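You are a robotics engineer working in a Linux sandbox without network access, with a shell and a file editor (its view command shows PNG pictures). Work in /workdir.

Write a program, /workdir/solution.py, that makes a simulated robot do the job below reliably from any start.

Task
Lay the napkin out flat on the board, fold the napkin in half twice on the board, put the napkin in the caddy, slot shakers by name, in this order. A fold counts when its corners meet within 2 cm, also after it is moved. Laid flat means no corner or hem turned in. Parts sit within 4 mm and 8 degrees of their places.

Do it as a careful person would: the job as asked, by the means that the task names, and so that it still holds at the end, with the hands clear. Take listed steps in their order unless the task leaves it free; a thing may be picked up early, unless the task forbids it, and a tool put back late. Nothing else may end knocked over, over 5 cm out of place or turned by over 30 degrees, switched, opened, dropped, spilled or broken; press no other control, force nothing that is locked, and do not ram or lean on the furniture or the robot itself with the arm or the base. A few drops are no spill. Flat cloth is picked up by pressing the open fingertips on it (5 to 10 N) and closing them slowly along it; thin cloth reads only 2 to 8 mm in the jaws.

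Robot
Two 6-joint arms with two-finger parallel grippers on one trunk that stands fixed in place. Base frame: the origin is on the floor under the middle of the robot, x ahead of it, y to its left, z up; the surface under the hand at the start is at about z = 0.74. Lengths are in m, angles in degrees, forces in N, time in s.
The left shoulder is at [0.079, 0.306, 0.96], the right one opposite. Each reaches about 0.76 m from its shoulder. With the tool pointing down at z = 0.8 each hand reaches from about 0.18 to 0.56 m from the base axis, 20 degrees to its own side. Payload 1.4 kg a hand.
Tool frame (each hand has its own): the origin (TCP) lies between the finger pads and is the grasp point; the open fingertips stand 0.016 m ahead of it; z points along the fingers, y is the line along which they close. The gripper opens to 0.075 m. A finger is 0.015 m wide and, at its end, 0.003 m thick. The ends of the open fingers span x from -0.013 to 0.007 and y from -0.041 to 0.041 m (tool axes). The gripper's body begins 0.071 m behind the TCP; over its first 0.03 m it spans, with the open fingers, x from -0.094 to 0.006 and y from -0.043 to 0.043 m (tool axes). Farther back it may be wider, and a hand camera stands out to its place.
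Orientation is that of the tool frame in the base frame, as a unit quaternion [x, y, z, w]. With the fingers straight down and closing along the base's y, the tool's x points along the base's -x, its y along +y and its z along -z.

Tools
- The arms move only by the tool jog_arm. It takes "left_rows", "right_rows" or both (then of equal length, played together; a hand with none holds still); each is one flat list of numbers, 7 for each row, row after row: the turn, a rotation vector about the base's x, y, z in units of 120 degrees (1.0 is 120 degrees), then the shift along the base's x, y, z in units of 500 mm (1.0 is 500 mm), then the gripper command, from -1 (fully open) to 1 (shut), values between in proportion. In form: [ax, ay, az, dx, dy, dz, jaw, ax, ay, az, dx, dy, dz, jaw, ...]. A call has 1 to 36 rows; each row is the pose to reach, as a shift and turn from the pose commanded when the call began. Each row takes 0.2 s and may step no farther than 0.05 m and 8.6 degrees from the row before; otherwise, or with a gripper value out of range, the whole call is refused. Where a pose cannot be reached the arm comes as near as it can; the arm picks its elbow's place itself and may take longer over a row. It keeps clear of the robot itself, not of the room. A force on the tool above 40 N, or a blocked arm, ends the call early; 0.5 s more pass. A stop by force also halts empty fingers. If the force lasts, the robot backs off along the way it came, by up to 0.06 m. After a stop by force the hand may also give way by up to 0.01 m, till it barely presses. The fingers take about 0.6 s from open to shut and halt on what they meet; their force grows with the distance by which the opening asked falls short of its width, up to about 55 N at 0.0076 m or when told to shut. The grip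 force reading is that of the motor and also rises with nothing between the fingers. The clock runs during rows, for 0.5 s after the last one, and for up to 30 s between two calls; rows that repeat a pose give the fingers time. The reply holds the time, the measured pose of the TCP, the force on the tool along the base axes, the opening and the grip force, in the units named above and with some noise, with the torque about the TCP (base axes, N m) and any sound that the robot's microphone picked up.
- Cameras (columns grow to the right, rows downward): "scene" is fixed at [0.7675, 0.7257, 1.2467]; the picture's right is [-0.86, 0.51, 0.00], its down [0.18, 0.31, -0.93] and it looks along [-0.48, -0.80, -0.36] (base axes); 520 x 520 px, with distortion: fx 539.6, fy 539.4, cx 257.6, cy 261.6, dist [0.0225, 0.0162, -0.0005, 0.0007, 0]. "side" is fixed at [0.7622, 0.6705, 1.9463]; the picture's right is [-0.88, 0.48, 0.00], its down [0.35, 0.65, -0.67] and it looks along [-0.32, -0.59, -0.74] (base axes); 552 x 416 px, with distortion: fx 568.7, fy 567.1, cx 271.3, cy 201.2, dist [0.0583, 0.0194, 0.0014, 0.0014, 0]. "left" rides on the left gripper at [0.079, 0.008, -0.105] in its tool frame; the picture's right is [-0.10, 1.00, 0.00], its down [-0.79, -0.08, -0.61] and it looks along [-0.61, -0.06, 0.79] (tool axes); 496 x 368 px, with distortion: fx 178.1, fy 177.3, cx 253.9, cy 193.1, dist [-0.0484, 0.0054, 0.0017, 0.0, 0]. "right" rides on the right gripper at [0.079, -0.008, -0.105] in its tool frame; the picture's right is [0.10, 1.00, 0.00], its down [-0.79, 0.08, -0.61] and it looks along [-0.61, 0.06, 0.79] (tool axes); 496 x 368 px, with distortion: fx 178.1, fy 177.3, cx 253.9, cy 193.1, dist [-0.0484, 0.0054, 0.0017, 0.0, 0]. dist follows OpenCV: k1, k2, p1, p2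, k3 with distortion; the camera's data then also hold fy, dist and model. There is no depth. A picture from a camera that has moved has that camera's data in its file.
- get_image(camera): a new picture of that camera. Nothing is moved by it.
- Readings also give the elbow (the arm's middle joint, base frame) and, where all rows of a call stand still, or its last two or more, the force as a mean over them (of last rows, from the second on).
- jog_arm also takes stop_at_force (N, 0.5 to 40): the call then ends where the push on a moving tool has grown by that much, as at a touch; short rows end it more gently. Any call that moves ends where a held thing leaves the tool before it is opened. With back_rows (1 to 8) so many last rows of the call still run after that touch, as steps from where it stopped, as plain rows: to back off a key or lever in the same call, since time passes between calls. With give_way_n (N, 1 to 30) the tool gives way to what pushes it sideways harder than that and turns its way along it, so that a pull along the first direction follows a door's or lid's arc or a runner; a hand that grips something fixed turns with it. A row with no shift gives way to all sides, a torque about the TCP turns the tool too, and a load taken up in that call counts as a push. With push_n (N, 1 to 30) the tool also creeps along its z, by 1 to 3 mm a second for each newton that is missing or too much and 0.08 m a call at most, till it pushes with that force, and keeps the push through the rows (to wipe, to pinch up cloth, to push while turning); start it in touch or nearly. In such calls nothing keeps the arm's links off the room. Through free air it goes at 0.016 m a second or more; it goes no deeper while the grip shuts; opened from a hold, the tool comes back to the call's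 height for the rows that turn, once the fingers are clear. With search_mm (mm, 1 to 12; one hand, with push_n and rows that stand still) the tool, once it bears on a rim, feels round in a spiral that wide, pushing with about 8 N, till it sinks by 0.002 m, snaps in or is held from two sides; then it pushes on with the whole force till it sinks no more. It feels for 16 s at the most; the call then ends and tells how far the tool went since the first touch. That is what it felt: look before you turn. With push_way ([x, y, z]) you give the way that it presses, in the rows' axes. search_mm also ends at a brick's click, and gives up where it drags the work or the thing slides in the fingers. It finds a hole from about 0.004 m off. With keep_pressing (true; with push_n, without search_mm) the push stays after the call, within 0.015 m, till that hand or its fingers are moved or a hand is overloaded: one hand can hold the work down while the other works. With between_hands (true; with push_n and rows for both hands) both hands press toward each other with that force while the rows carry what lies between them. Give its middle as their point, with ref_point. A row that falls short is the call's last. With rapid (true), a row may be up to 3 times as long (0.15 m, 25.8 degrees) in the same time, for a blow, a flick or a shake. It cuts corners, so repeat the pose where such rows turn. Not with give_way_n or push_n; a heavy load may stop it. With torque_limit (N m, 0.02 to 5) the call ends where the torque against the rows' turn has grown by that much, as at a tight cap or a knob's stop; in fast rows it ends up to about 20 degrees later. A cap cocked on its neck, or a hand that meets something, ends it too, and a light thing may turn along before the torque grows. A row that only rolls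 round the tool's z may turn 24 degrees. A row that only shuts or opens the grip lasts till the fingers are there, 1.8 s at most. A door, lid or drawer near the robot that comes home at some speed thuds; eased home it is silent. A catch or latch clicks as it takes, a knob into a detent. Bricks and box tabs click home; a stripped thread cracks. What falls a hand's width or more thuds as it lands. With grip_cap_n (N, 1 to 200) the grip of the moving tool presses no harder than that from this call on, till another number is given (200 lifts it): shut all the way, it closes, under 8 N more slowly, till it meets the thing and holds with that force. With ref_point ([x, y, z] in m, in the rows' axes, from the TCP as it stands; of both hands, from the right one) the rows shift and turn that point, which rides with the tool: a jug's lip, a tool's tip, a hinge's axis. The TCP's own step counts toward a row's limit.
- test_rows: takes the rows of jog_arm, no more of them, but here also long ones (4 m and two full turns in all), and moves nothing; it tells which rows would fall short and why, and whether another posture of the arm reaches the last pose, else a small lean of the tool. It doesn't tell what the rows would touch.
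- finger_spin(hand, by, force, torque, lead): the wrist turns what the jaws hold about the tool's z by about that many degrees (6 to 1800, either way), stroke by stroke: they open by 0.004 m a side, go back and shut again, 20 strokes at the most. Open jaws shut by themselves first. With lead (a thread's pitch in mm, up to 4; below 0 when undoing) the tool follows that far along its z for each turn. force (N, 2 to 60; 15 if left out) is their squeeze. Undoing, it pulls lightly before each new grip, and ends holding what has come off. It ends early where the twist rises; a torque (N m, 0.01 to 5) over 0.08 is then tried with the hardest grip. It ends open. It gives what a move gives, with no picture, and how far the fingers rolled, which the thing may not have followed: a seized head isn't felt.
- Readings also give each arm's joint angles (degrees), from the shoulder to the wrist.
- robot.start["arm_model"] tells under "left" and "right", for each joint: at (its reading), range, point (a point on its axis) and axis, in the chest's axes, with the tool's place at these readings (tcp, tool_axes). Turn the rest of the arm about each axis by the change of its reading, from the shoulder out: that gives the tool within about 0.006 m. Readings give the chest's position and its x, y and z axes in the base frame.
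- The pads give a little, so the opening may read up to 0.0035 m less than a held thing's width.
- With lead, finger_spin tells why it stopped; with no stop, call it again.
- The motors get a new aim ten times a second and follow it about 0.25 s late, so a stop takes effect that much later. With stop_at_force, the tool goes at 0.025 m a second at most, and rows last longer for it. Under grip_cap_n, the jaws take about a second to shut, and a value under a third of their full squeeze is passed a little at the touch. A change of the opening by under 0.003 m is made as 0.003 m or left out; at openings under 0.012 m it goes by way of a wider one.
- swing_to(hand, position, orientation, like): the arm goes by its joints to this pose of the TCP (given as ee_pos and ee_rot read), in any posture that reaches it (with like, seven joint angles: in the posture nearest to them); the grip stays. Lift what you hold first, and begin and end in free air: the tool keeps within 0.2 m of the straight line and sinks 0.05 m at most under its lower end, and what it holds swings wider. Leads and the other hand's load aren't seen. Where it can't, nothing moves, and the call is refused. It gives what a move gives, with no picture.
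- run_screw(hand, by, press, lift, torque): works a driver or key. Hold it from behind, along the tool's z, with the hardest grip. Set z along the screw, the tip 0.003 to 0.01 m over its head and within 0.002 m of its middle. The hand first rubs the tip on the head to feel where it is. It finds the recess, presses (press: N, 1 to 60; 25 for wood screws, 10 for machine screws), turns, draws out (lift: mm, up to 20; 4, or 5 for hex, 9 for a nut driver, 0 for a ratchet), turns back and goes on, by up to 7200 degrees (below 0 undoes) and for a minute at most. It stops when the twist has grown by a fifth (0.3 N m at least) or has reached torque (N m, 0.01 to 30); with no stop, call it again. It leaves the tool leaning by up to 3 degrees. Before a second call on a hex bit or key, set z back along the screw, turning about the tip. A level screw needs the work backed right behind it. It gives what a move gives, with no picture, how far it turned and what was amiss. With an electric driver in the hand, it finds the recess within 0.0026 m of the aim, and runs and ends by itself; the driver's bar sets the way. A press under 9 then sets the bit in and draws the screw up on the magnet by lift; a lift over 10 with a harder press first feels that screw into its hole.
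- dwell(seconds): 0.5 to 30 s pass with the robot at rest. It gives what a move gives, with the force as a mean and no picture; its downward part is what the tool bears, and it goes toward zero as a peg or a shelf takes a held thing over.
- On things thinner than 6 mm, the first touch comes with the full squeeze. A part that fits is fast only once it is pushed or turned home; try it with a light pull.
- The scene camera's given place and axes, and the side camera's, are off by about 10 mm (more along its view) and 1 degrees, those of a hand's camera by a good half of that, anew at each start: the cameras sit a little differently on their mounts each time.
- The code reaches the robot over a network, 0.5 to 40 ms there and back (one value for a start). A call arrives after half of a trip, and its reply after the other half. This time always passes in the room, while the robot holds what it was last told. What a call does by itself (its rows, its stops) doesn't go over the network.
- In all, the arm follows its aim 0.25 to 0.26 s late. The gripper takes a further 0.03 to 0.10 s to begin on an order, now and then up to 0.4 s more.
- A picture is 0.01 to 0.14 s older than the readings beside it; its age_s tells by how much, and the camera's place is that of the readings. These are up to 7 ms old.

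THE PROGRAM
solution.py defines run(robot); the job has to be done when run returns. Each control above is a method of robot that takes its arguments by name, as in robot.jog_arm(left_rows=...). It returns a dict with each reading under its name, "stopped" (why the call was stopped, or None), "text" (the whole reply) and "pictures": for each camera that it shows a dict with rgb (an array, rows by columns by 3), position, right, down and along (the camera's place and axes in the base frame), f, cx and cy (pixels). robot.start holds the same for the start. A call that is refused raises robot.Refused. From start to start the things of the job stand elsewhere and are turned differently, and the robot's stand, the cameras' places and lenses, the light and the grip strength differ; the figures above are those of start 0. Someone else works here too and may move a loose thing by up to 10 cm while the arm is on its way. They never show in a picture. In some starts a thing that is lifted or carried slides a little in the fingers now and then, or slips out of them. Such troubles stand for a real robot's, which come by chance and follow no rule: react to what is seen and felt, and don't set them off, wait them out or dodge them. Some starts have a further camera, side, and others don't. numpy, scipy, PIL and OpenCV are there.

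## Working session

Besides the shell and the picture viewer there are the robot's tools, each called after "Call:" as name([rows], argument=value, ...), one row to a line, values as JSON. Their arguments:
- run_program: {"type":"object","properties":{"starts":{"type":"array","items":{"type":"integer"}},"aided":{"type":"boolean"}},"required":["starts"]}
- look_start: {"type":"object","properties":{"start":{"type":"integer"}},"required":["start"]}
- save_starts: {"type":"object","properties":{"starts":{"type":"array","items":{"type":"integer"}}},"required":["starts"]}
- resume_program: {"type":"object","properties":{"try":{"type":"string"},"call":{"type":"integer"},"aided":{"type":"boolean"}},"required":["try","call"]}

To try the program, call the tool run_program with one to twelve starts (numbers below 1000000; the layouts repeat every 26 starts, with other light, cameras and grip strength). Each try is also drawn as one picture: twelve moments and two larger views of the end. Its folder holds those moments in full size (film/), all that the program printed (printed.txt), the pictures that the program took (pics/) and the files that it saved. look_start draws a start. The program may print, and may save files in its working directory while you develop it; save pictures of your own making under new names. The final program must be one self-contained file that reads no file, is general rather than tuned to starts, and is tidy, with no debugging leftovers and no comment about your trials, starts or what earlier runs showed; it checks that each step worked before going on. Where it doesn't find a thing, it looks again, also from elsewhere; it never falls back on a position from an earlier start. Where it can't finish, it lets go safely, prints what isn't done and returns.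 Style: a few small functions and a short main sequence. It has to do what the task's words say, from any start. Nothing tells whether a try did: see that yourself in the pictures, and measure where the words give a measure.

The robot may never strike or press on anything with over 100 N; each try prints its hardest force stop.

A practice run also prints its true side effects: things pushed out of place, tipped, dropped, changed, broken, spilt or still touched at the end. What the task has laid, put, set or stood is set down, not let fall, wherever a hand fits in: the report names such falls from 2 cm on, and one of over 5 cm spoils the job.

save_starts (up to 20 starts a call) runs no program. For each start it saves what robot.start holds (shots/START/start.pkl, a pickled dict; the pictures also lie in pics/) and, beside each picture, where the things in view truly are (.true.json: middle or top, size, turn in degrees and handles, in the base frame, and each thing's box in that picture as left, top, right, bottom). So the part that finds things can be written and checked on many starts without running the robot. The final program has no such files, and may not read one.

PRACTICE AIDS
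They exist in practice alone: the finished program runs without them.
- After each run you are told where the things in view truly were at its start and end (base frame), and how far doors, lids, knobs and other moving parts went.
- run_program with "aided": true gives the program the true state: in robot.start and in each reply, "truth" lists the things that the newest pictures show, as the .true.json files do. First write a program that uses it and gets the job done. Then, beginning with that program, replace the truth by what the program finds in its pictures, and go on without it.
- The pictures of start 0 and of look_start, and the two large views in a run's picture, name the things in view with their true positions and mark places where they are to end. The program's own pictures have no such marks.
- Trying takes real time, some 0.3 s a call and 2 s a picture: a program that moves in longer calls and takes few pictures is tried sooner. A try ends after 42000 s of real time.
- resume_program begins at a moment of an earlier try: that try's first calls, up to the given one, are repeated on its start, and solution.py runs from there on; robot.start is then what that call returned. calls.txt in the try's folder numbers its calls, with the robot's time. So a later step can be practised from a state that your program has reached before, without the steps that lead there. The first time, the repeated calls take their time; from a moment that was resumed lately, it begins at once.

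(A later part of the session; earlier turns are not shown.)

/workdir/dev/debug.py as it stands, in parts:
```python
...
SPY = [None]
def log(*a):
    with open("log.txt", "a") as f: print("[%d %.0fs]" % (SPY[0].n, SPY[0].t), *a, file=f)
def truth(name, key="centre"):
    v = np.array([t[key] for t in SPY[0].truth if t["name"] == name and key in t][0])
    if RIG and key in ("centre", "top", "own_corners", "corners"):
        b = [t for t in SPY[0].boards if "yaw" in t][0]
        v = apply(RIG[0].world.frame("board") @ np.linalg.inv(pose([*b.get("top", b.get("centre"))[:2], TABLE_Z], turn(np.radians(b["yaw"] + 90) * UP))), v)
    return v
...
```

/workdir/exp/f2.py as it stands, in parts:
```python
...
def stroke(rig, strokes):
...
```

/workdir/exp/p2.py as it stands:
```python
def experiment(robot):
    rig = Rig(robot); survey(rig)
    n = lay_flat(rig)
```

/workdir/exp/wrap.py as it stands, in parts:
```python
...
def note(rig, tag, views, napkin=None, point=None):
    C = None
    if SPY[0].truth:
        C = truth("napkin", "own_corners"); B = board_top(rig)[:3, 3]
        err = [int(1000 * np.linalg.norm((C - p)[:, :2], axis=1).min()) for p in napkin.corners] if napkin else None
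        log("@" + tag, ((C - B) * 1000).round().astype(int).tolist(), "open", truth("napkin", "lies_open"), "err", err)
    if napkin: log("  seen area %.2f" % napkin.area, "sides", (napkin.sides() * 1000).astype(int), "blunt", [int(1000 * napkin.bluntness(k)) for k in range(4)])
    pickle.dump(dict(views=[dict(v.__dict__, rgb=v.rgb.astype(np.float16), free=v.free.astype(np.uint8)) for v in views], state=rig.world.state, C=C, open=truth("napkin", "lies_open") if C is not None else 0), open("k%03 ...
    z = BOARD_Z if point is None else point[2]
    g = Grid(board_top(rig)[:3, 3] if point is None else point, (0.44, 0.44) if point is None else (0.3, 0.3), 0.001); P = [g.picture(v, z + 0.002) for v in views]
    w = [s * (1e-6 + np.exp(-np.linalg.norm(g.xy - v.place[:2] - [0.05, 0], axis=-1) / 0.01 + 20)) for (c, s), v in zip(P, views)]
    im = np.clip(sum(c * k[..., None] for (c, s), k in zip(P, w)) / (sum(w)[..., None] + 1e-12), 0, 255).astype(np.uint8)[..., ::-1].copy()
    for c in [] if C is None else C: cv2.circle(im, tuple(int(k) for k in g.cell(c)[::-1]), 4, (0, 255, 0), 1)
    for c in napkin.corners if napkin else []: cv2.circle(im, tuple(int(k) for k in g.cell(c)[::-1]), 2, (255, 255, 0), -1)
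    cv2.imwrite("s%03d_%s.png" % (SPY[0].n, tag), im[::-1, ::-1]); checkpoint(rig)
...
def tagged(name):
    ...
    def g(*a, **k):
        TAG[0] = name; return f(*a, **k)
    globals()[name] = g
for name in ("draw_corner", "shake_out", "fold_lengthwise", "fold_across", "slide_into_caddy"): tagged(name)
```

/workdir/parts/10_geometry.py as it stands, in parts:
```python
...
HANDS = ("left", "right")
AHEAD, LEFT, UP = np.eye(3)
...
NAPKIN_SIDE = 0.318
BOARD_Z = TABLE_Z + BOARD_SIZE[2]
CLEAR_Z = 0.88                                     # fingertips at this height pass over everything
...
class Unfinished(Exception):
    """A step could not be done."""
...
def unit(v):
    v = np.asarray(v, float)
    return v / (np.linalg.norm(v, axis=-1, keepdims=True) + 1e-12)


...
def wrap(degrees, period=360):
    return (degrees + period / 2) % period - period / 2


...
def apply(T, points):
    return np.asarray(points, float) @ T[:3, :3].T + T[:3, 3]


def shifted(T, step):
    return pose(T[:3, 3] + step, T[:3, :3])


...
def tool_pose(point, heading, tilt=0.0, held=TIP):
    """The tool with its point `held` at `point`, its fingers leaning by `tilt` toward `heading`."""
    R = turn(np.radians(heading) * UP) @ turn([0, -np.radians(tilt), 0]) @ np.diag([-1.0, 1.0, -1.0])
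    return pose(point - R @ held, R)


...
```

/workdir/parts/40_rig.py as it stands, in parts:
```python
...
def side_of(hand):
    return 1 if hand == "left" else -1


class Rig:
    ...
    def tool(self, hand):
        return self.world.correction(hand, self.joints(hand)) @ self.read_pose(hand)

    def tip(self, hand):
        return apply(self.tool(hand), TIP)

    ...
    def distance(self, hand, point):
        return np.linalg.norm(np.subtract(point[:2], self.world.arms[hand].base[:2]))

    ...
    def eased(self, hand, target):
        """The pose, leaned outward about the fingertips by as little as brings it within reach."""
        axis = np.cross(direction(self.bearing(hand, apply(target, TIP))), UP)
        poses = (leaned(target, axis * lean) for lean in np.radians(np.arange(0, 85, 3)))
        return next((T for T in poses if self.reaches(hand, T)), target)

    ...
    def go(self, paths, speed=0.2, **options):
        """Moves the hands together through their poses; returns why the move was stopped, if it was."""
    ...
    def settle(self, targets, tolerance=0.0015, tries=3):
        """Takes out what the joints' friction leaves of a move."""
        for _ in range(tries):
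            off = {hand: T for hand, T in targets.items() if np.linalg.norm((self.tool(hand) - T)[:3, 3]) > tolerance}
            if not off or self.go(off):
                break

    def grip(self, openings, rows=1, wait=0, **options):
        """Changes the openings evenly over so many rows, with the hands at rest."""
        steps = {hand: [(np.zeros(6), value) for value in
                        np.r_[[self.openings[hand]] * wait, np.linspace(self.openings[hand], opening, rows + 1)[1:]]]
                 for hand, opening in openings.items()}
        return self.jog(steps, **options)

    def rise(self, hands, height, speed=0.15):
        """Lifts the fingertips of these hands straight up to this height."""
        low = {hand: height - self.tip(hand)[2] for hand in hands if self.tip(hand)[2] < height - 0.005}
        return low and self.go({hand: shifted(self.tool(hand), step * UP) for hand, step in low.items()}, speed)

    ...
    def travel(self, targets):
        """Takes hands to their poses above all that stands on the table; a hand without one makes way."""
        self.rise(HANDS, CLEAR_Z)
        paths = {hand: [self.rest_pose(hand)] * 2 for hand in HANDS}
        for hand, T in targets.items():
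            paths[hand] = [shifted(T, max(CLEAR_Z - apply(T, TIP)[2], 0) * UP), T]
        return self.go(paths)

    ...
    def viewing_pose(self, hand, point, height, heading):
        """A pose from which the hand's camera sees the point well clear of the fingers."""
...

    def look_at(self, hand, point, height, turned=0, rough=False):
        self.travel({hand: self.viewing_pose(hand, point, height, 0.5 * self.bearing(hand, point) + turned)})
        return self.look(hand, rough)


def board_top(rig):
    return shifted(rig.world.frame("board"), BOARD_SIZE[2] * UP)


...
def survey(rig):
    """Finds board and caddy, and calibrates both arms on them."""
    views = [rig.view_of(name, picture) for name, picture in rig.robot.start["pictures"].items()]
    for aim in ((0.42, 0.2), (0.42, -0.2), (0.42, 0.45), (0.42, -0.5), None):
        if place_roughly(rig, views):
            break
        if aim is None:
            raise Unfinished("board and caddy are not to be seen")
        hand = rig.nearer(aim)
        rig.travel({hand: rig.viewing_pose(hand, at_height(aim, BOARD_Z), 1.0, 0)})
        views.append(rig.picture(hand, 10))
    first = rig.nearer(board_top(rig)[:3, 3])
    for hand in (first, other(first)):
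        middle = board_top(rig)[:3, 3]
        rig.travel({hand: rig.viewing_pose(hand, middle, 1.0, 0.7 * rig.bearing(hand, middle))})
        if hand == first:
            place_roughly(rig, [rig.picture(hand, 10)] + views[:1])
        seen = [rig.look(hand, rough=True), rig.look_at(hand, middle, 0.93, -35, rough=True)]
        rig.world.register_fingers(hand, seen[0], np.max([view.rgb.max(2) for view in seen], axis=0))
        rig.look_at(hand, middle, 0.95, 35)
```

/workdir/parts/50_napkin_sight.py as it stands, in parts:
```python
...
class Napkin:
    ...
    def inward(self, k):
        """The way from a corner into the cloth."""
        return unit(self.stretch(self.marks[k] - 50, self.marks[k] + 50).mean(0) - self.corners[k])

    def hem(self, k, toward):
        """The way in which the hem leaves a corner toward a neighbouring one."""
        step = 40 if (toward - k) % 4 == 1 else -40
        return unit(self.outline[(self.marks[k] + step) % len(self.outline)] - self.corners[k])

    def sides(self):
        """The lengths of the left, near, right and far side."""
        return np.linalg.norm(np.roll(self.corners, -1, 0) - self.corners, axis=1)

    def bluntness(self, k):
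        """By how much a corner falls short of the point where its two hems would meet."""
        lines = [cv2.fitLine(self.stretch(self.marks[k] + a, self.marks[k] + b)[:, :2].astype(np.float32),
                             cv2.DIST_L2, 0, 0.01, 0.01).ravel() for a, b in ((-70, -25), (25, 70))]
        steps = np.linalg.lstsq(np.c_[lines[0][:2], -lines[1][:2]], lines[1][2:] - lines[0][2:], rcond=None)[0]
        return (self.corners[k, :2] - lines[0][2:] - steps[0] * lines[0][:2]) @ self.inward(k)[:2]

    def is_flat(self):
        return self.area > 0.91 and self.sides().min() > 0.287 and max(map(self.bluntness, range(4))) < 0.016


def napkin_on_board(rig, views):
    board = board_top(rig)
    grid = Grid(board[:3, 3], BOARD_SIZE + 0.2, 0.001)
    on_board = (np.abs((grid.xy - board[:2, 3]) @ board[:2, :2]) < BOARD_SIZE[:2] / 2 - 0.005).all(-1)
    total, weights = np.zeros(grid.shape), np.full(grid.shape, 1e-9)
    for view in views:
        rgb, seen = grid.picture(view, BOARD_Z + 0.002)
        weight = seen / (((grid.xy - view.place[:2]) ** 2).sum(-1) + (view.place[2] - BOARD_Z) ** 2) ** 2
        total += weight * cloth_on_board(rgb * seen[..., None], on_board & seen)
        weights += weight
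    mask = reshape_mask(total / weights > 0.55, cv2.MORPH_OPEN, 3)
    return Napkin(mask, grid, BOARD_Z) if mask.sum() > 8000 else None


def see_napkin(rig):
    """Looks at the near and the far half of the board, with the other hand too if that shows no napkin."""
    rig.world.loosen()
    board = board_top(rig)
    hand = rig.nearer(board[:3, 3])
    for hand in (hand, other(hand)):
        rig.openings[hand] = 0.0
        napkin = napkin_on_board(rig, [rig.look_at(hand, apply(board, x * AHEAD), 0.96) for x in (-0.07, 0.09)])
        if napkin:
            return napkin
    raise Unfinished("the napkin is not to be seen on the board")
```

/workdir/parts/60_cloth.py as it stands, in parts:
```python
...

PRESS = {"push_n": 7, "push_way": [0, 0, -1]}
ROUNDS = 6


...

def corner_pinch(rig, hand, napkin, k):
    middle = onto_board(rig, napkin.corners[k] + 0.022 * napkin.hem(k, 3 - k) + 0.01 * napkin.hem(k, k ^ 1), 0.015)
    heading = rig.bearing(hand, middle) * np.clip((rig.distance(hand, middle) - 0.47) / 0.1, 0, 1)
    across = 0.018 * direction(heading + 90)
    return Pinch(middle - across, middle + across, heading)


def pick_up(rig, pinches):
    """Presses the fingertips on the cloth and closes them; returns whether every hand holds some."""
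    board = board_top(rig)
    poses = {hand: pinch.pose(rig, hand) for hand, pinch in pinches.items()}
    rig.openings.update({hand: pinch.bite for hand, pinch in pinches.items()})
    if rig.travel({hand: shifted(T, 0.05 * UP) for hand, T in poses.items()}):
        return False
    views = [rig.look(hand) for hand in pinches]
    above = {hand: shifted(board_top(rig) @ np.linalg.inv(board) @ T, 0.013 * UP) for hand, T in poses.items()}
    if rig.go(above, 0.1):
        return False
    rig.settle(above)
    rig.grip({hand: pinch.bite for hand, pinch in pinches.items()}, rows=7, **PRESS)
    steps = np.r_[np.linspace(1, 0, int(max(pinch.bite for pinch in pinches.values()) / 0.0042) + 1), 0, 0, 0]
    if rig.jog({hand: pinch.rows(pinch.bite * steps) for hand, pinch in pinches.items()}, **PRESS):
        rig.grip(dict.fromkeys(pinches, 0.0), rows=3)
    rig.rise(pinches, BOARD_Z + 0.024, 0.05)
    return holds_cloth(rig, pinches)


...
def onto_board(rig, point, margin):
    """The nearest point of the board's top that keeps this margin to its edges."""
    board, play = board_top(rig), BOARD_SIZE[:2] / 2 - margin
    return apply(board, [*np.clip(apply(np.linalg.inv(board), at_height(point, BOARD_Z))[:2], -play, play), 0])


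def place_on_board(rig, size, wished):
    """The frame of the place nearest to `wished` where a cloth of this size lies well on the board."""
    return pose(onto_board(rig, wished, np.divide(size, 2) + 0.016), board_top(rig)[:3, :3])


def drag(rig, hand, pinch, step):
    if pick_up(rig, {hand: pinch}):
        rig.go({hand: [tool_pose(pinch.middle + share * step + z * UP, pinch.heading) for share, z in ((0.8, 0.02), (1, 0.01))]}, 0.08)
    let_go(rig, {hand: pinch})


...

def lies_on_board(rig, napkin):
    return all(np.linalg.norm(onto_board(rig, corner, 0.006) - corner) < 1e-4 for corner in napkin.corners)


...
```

View /workdir/tmp/m.png

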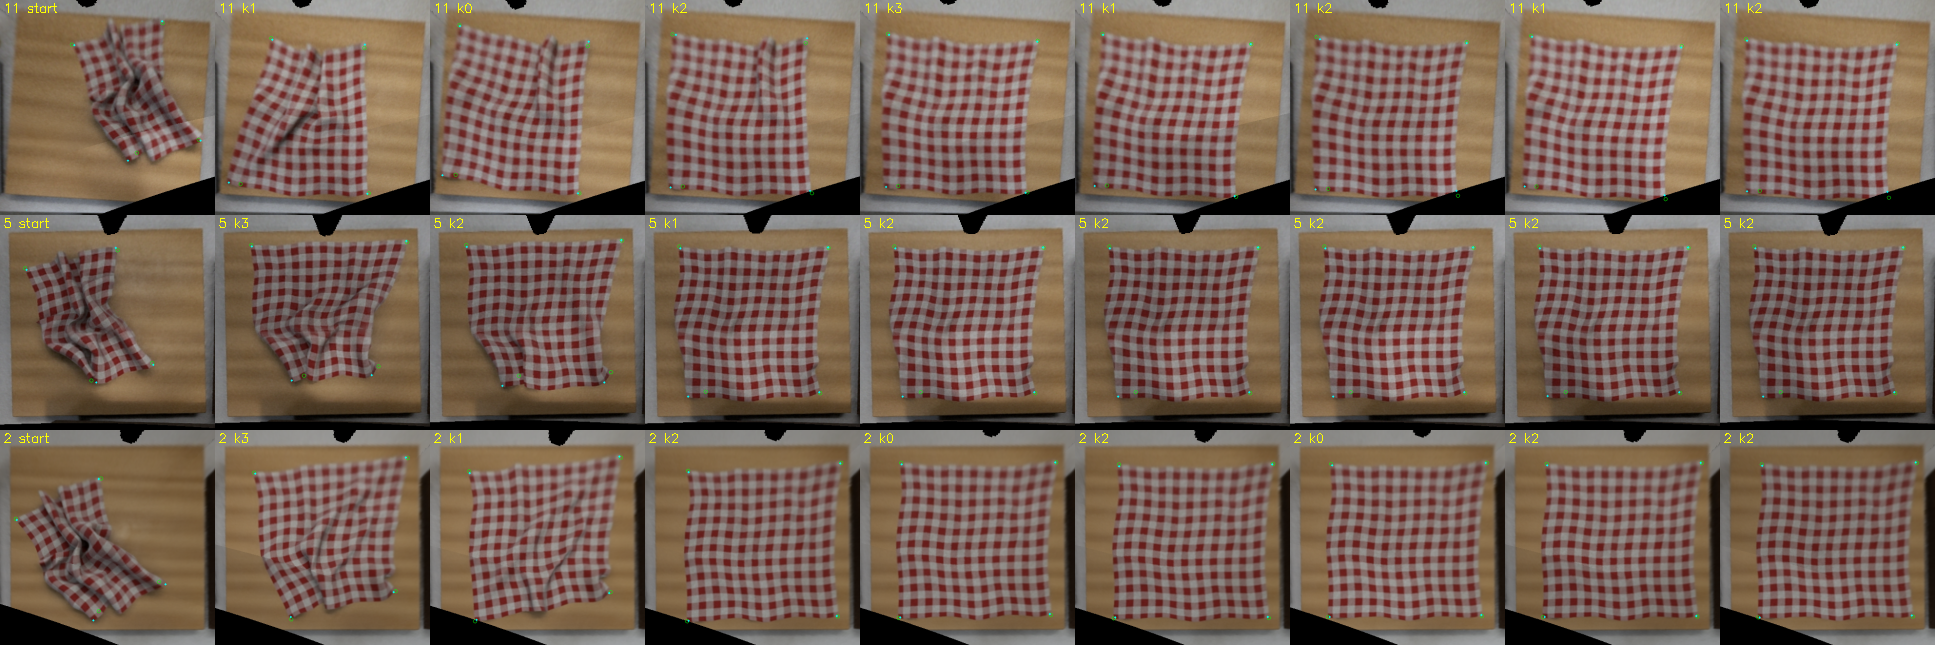

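```bash
cd /workdir && cp parts/60_cloth.py tmp/60_cloth_shake.py && python3 - <<'E'
p='parts/60_cloth.py'; s=open(p).read()
def cut(s,a,b,new=''):
    i=s.index(a); j=s.index(b); return s[:i]+new+s[j:]
s=cut(s,'def corner_pinch','def pick_up')
s=cut(s,'def drag(','def lies_on_board','''def stroke(rig, start, end):
    """Presses the shut fingertips on the cloth and slides it over the board."""
    hand = min(HANDS, key=lambda hand: max(rig.distance(hand, start), rig.distance(hand, end)))
    far = max(start, end, key=lambda point: rig.distance(hand, point))
    heading = 0 if rig.distance(hand, far) < 0.58 else rig.bearing(hand, far) - 90 * side_of(hand)
    above = {hand: shifted(rig.eased(hand, tool_pose(far + 0.015 * UP, heading)), start - far)}
    rig.openings[hand] = 0.0
    if not rig.travel(above):
        rig.settle(above, 0.002)
        rig.grip({hand: 0.0}, rows=8, **pressing(5))
        for share in (1, 0.7):
            if rig.go({hand: shifted(rig.tool(hand), share * (end - rig.tip(hand)) * [1, 1, 0])}, 0.06, **pressing(3)):
                break
    rig.rise([hand], BOARD_Z + 0.03, 0.08)


def draw_corners_out(rig, napkin):
    """Draws each corner that needs it to its place on the board, the farthest first; returns the napkin as it then lies."""
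    waiting = np.ones(4)
    for _ in range(4):
        place = place_on_board(rig, NAPKIN_SIDE + 0.01, (0.42, 0))
        local = apply(np.linalg.inv(place), napkin.corners) * CORNER_SIGNS
        missing = waiting * np.linalg.norm(np.maximum(NAPKIN_SIDE / 2 - local[:, :2], 0), axis=1)
        k = missing.argmax()
        if missing[k] < 0.009:
            break
        start = onto_board(rig, napkin.corners[k] + 0.016 * napkin.inward(k), 0.008)
        stroke(rig, start, apply(place, CORNER_SIGNS[k] * (NAPKIN_SIDE / 2 - 0.01)))
        napkin, waiting[k] = see_napkin(rig), 0
    return napkin


def unroll_corner(rig, napkin, k):
    """Slides the cloth inward from beside a corner, so that what is tucked under there rolls out."""
    hems = [unit(napkin.corners[(k + step) % 4] - napkin.corners[k]) for step in (1, -1)]
    way = unit((napkin.shortfalls()[[k, k - 1]] + 0.015) @ hems)
    start = napkin.corners[k] + 0.035 * (hems[0] + hems[1]) + 0.02 * way
    stroke(rig, start, start + 0.09 * way)


def lay_flat(rig):
    """Spreads the napkin by its corners till it lies flat; returns it as it lies."""
    napkin, unrolled = see_napkin(rig), np.zeros(4)
    for attempt in range(10):
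        napkin = draw_corners_out(rig, napkin)
        if napkin.is_flat() and lies_on_board(rig, napkin):
            return napkin
        if napkin.area > 0.8 or attempt > 1:
            k = np.argmax(napkin.flaws() - 0.02 * unrolled)
            unroll_corner(rig, napkin, k)
            napkin, unrolled[k] = see_napkin(rig), unrolled[k] + 1
    raise Unfinished("the napkin does not lie flat")


''')
s=s.replace('''PRESS = {"push_n": 7, "push_way": [0, 0, -1]}
ROUNDS = 6
''','''def pressing(newtons):
    return {"push_n": newtons, "push_way": [0, 0, -1]}
''').replace('**PRESS','**pressing(7)')
open(p,'w').write(s)
p='parts/10_geometry.py'; s=open(p).read()
s=s.replace('BOARD_Z = ','CORNER_SIGNS = np.array([[1, 1, 0], [-1, 1, 0], [-1, -1, 0], [1, -1, 0]])      # anticlockwise from the far left\nBOARD_Z = ',1)
open(p,'w').write(s)
p='parts/50_napkin_sight.py'; s=open(p).read()
s=cut(s,'    def hem(self','    def sides')
s=cut(s,'    def is_flat','def napkin_on_board','''    def shortfalls(self):
        return np.maximum(NAPKIN_SIDE - self.sides(), 0)

    def flaws(self):
        """How much cloth seems to be missing at each corner."""
        return self.shortfalls() + np.roll(self.shortfalls(), 1) + [2 * abs(self.bluntness(k)) for k in range(4)]

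    def is_flat(self):
        return self.area > 0.93 and self.shortfalls().max() < 0.016 and max(map(self.bluntness, range(4))) < 0.01


''')
s=s.replace("[rig.look_at(hand, apply(board, x * AHEAD), 0.96) for x in (-0.07, 0.09)]","[rig.look_at(hand, apply(board, x * AHEAD), 0.96, 0) for x in (-0.085, 0.09)]")
open(p,'w').write(s)
p='parts/40_rig.py'; s=open(p).read()
s=s.replace('''height, turned=0, rough=False):
        self.travel({hand: self.viewing_pose(hand, point, height, 0.5 * self.bearing(hand, point) + turned)})''','''height, heading, rough=False):
        self.travel({hand: self.viewing_pose(hand, point, height, heading)})''')
s=s.replace('''        middle = board_top(rig)[:3, 3]
        rig.travel({hand: rig.viewing_pose(hand, middle, 1.0, 0.7 * rig.bearing(hand, middle))})''','''        middle = board_top(rig)[:3, 3]
        bearing = rig.bearing(hand, middle)
        rig.travel({hand: rig.viewing_pose(hand, middle, 1.0, 0.7 * bearing)})''').replace("0.93, -35, rough","0.93, bearing / 2 - 35, rough").replace("0.95, 35)","0.95, bearing / 2 + 35)")
open(p,'w').write(s)
E
python3 - <<'E'
p='/workdir/exp/wrap.py'; s=open(p).read()
s=s.replace('("draw_corner", "shake_out", ','("draw_corners_out", "unroll_corner", ').replace("TAG[0] = name;","TAG[0] = name[:11];")
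s=s.replace('''    if SPY[0].truth:
''','''    line = ""
    if SPY[0].truth:
''').replace('''log("@" + tag, ((C - B) * 1000).round().astype(int).tolist(), "open", truth("napkin", "lies_open"), "err", err)''','''line = "z%s open %.2f err %s" % (((C - B)[:, 2] * 1000).round().astype(int), truth("napkin", "lies_open"), np.array(err))''').replace('''if napkin: log("  seen area %.2f" % napkin.area, "sides", (napkin.sides() * 1000).astype(int), "blunt", [int(1000 * napkin.bluntness(k)) for k in range(4)])''','''if napkin: log("@" + tag[:6], line, "A%.2f" % napkin.area, (napkin.sides() * 1000).astype(int), "b%s" % np.array([int(1000 * napkin.bluntness(k)) for k in range(4)]))''')
open(p,'w').write(s)
E
./build.sh exp/base.py exp/wrap.py exp/p2.py
```

```text
1058 solution.py
```

Call:
run_program(starts=[12,5,9,11,4,14], aided=true)

```text
start 12: the program ran to its end; ended at 85 s after 60 calls; force stops 0; side effects: none; picture: runs/065_start12/film.png
truly, at the start (base frame, m): napkin middle [0.54, -0.223, 0.775], its own corners [[0.684, -0.269, 0.776], [0.621, -0.086, 0.763], [0.422, -0.236, 0.763], [0.463, -0.364, 0.763]], 44% lying open; board top [0.509, -0.205, 0.762], turned -90.0 degrees; caddy top [0.453, -0.57, 0.746], turned -90.0 degrees; cheese shaker middle [0.634, 0.085, 0.788], turned 60.0 degrees; chili shaker middle [0.331, 0.137, 0.778], turned -65.0 degrees; basil shaker middle [0.643, 0.159, 0.788], turned -4.0 degrees; garlic shaker middle [0.459, 0.07, 0.788], turned 27.0 degrees; fennel shaker middle [0.48, 0.173, 0.788], turned 136.0 degrees; board middle [0.509, -0.205, 0.751], turned -90.0 degrees; shaker stand middle [0.537, 0.142, 0.753], turned -86.0 degrees
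truly, at the end (base frame, m): napkin middle [0.505, -0.18, 0.763], its own corners [[0.67, -0.345, 0.764], [0.664, -0.028, 0.763], [0.348, -0.029, 0.763], [0.356, -0.337, 0.763]], 96% lying open; board top [0.509, -0.205, 0.762], turned -90.0 degrees; caddy top [0.453, -0.57, 0.746], turned -90.0 degrees; cheese shaker middle [0.634, 0.085, 0.788], turned 60.0 degrees; chili shaker middle [0.331, 0.137, 0.778], turned -65.0 degrees; basil shaker middle [0.643, 0.159, 0.788], turned -4.0 degrees; garlic shaker middle [0.459, 0.07, 0.788], turned 27.0 degrees; fennel shaker middle [0.48, 0.173, 0.788], turned 136.0 degrees; board middle [0.509, -0.205, 0.751], turned -90.0 degrees; shaker stand middle [0.537, 0.142, 0.753], turned -86.0 degrees; caddy middle [0.489, -0.57, 0.755], turned -90.0 degrees

start 5: the program ran to its end; ended at 230 s after 180 calls; force stops 0; side effects: none; picture: runs/065_start5/film.png
truly, at the start (base frame, m): napkin middle [0.366, 0.384, 0.776], its own corners [[0.508, 0.328, 0.775], [0.465, 0.517, 0.763], [0.239, 0.374, 0.763], [0.28, 0.25, 0.763]], 43% lying open; board top [0.359, 0.344, 0.762], turned -87.0 degrees; caddy top [0.303, -0.02, 0.746], turned -90.0 degrees; cheese shaker middle [0.437, 0.629, 0.788], turned -135.0 degrees; chili shaker middle [0.246, 0.72, 0.788], turned -86.0 degrees; basil shaker middle [0.443, 0.71, 0.788], turned 69.0 degrees; garlic shaker middle [0.234, 0.647, 0.788], turned -176.0 degrees; fennel shaker middle [0.312, 0.719, 0.788], turned 149.0 degrees; caddy middle [0.339, -0.02, 0.755], turned -90.0 degrees; board middle [0.359, 0.344, 0.751], turned -87.0 degrees; shaker stand middle [0.344, 0.686, 0.753], turned -86.0 degrees
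truly, at the end (base frame, m): napkin middle [0.356, 0.328, 0.763], its own corners [[0.534, 0.175, 0.763], [0.503, 0.494, 0.763], [0.188, 0.468, 0.763], [0.219, 0.16, 0.763]], 99% lying open; board top [0.359, 0.344, 0.762], turned -87.0 degrees; caddy top [0.303, -0.02, 0.746], turned -90.0 degrees; cheese shaker middle [0.437, 0.629, 0.788], turned -135.0 degrees; chili shaker middle [0.246, 0.72, 0.788], turned -86.0 degrees; basil shaker middle [0.443, 0.71, 0.788], turned 69.0 degrees; garlic shaker middle [0.234, 0.647, 0.788], turned -176.0 degrees; fennel shaker middle [0.312, 0.719, 0.788], turned 149.0 degrees; board middle [0.359, 0.344, 0.751], turned -87.0 degrees; shaker stand middle [0.344, 0.686, 0.753], turned -86.0 degrees; caddy middle [0.339, -0.02, 0.755], turned -90.0 degrees

start 9: the program ran to its end; ended at 213 s after 163 calls; force stops 0; side effects: none; picture: runs/065_start9/film.png
truly, at the start (base frame, m): napkin middle [0.436, 0.174, 0.776], its own corners [[0.573, 0.097, 0.774], [0.563, 0.211, 0.793], [0.315, 0.196, 0.763], [0.329, 0.057, 0.763]], 40% lying open; board top [0.441, 0.137, 0.762], turned -90.0 degrees; caddy top [0.403, -0.22, 0.746], turned -90.0 degrees; cheese shaker middle [0.464, 0.389, 0.788], turned -164.0 degrees; chili shaker middle [0.338, 0.529, 0.788], turned 32.0 degrees; basil shaker middle [0.505, 0.513, 0.788], turned -115.0 degrees; garlic shaker middle [0.311, 0.392, 0.788], turned -165.0 degrees; fennel shaker middle [0.425, 0.504, 0.788], turned -175.0 degrees; board middle [0.441, 0.137, 0.751], turned -90.0 degrees; shaker stand middle [0.405, 0.459, 0.753], turned -91.0 degrees; caddy middle [0.439, -0.22, 0.755], turned -90.0 degrees
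truly, at the end (base frame, m): napkin middle [0.418, 0.117, 0.763], its own corners [[0.588, -0.044, 0.763], [0.577, 0.273, 0.763], [0.258, 0.267, 0.763], [0.27, -0.046, 0.763]], 99% lying open; board top [0.441, 0.137, 0.762], turned -90.0 degrees; caddy top [0.403, -0.22, 0.746], turned -90.0 degrees; cheese shaker middle [0.464, 0.389, 0.788], turned -164.0 degrees; chili shaker middle [0.338, 0.529, 0.788], turned 32.0 degrees; basil shaker middle [0.505, 0.513, 0.788], turned -115.0 degrees; garlic shaker middle [0.311, 0.392, 0.788], turned -165.0 degrees; fennel shaker middle [0.425, 0.504, 0.788], turned -175.0 degrees; board middle [0.441, 0.137, 0.751], turned -90.0 degrees; shaker stand middle [0.405, 0.459, 0.753], turned -91.0 degrees; caddy middle [0.439, -0.22, 0.755], turned -90.0 degrees

start 11: the program ran to its end; ended at 158 s after 113 calls; force stops 0; side effects: none; picture: runs/065_start11/film.png
truly, at the start (base frame, m): napkin middle [0.53, -0.154, 0.775], its own corners [[0.679, -0.209, 0.777], [0.632, -0.024, 0.763], [0.412, -0.16, 0.763], [0.441, -0.286, 0.763]], 44% lying open; board top [0.504, -0.099, 0.762], turned -93.0 degrees; caddy top [0.453, -0.47, 0.746], turned -90.0 degrees; cheese shaker middle [0.649, 0.159, 0.778], turned -107.0 degrees; chili shaker middle [0.396, 0.263, 0.788], turned -92.0 degrees; basil shaker middle [0.622, 0.279, 0.778], turned 14.0 degrees; garlic shaker middle [0.418, 0.155, 0.788], turned 117.0 degrees; fennel shaker middle [0.547, 0.232, 0.788], turned -118.0 degrees; board middle [0.504, -0.099, 0.751], turned -93.0 degrees; shaker stand middle [0.462, 0.216, 0.753], turned -88.0 degrees; caddy middle [0.489, -0.47, 0.755], turned -90.0 degrees
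truly, at the end (base frame, m): napkin middle [0.488, -0.073, 0.763], its own corners [[0.648, -0.244, 0.763], [0.655, 0.072, 0.763], [0.341, 0.09, 0.763], [0.332, -0.227, 0.763]], 98% lying open; board top [0.504, -0.099, 0.762], turned -93.0 degrees; caddy top [0.453, -0.47, 0.746], turned -90.0 degrees; cheese shaker middle [0.649, 0.159, 0.778], turned -107.0 degrees; chili shaker middle [0.396, 0.263, 0.788], turned -92.0 degrees; basil shaker middle [0.622, 0.279, 0.778], turned 14.0 degrees; garlic shaker middle [0.418, 0.155, 0.788], turned 117.0 degrees; fennel shaker middle [0.547, 0.232, 0.788], turned -118.0 degrees; board middle [0.504, -0.099, 0.751], turned -93.0 degrees; shaker stand middle [0.462, 0.216, 0.753], turned -88.0 degrees; caddy middle [0.489, -0.47, 0.755], turned -90.0 degrees

start 4: the program ran to its end; ended at 341 s after 429 calls; force stops 0; side effects: none; picture: runs/065_start4/film.png
truly, at the start (base frame, m): napkin middle [0.365, -0.224, 0.775], its own corners [[0.517, -0.252, 0.773], [0.435, -0.076, 0.763], [0.254, -0.25, 0.763], [0.312, -0.376, 0.763]], 46% lying open; board top [0.344, -0.21, 0.762], turned -91.0 degrees; caddy top [0.303, -0.57, 0.746], turned -90.0 degrees; cheese shaker middle [0.442, 0.068, 0.788], turned 44.0 degrees; chili shaker middle [0.285, 0.179, 0.788], turned 83.0 degrees; basil shaker middle [0.425, 0.147, 0.788], turned -63.0 degrees; garlic shaker middle [0.279, 0.035, 0.788], turned -126.0 degrees; fennel shaker middle [0.365, 0.092, 0.788], turned -17.0 degrees; board middle [0.344, -0.21, 0.751], turned -91.0 degrees; shaker stand middle [0.334, 0.11, 0.753], turned -90.0 degrees; caddy middle [0.339, -0.57, 0.755], turned -90.0 degrees
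truly, at the end (base frame, m): napkin middle [0.344, -0.189, 0.763], its own corners [[0.514, -0.347, 0.763], [0.5, -0.037, 0.763], [0.186, -0.033, 0.763], [0.199, -0.351, 0.763]], 97% lying open; board top [0.344, -0.21, 0.762], turned -91.0 degrees; caddy top [0.303, -0.57, 0.746], turned -90.0 degrees; cheese shaker middle [0.442, 0.068, 0.788], turned 44.0 degrees; chili shaker middle [0.285, 0.179, 0.788], turned 83.0 degrees; basil shaker middle [0.425, 0.147, 0.788], turned -63.0 degrees; garlic shaker middle [0.279, 0.035, 0.788], turned -126.0 degrees; fennel shaker middle [0.365, 0.092, 0.788], turned -17.0 degrees; board middle [0.344, -0.21, 0.751], turned -91.0 degrees; caddy middle [0.339, -0.57, 0.755], turned -90.0 degrees

start 14: the program ran to its end; ended at 219 s after 175 calls; force stops 0; side effects: none; picture: runs/065_start14/film.png
truly, at the start (base frame, m): napkin middle [0.396, 0.222, 0.775], its own corners [[0.543, 0.162, 0.776], [0.494, 0.35, 0.763], [0.271, 0.222, 0.763], [0.297, 0.1, 0.763]], 44% lying open; board top [0.402, 0.197, 0.762], turned -89.0 degrees; caddy top [0.353, -0.17, 0.746], turned -90.0 degrees; cheese shaker middle [0.458, 0.458, 0.788], turned -66.0 degrees; chili shaker middle [0.266, 0.518, 0.788], turned 17.0 degrees; basil shaker middle [0.473, 0.543, 0.788], turned -91.0 degrees; garlic shaker middle [0.326, 0.467, 0.788], turned -91.0 degrees; fennel shaker middle [0.408, 0.574, 0.788], turned -41.0 degrees; caddy middle [0.389, -0.17, 0.755], turned -90.0 degrees; board middle [0.402, 0.197, 0.751], turned -89.0 degrees; shaker stand middle [0.397, 0.505, 0.753], turned -91.0 degrees
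truly, at the end (base frame, m): napkin middle [0.401, 0.18, 0.763], its own corners [[0.57, 0.021, 0.765], [0.558, 0.337, 0.763], [0.238, 0.328, 0.763], [0.254, 0.016, 0.763]], 100% lying open; board top [0.402, 0.197, 0.762], turned -89.0 degrees; caddy top [0.353, -0.17, 0.746], turned -90.0 degrees; cheese shaker middle [0.458, 0.458, 0.788], turned -66.0 degrees; chili shaker middle [0.266, 0.518, 0.788], turned 17.0 degrees; basil shaker middle [0.473, 0.543, 0.788], turned -91.0 degrees; garlic shaker middle [0.326, 0.467, 0.788], turned -91.0 degrees; fennel shaker middle [0.408, 0.574, 0.788], turned -41.0 degrees; board middle [0.402, 0.197, 0.751], turned -89.0 degrees; shaker stand middle [0.397, 0.505, 0.753], turned -91.0 degrees; caddy middle [0.389, -0.17, 0.755], turned -90.0 degrees
```

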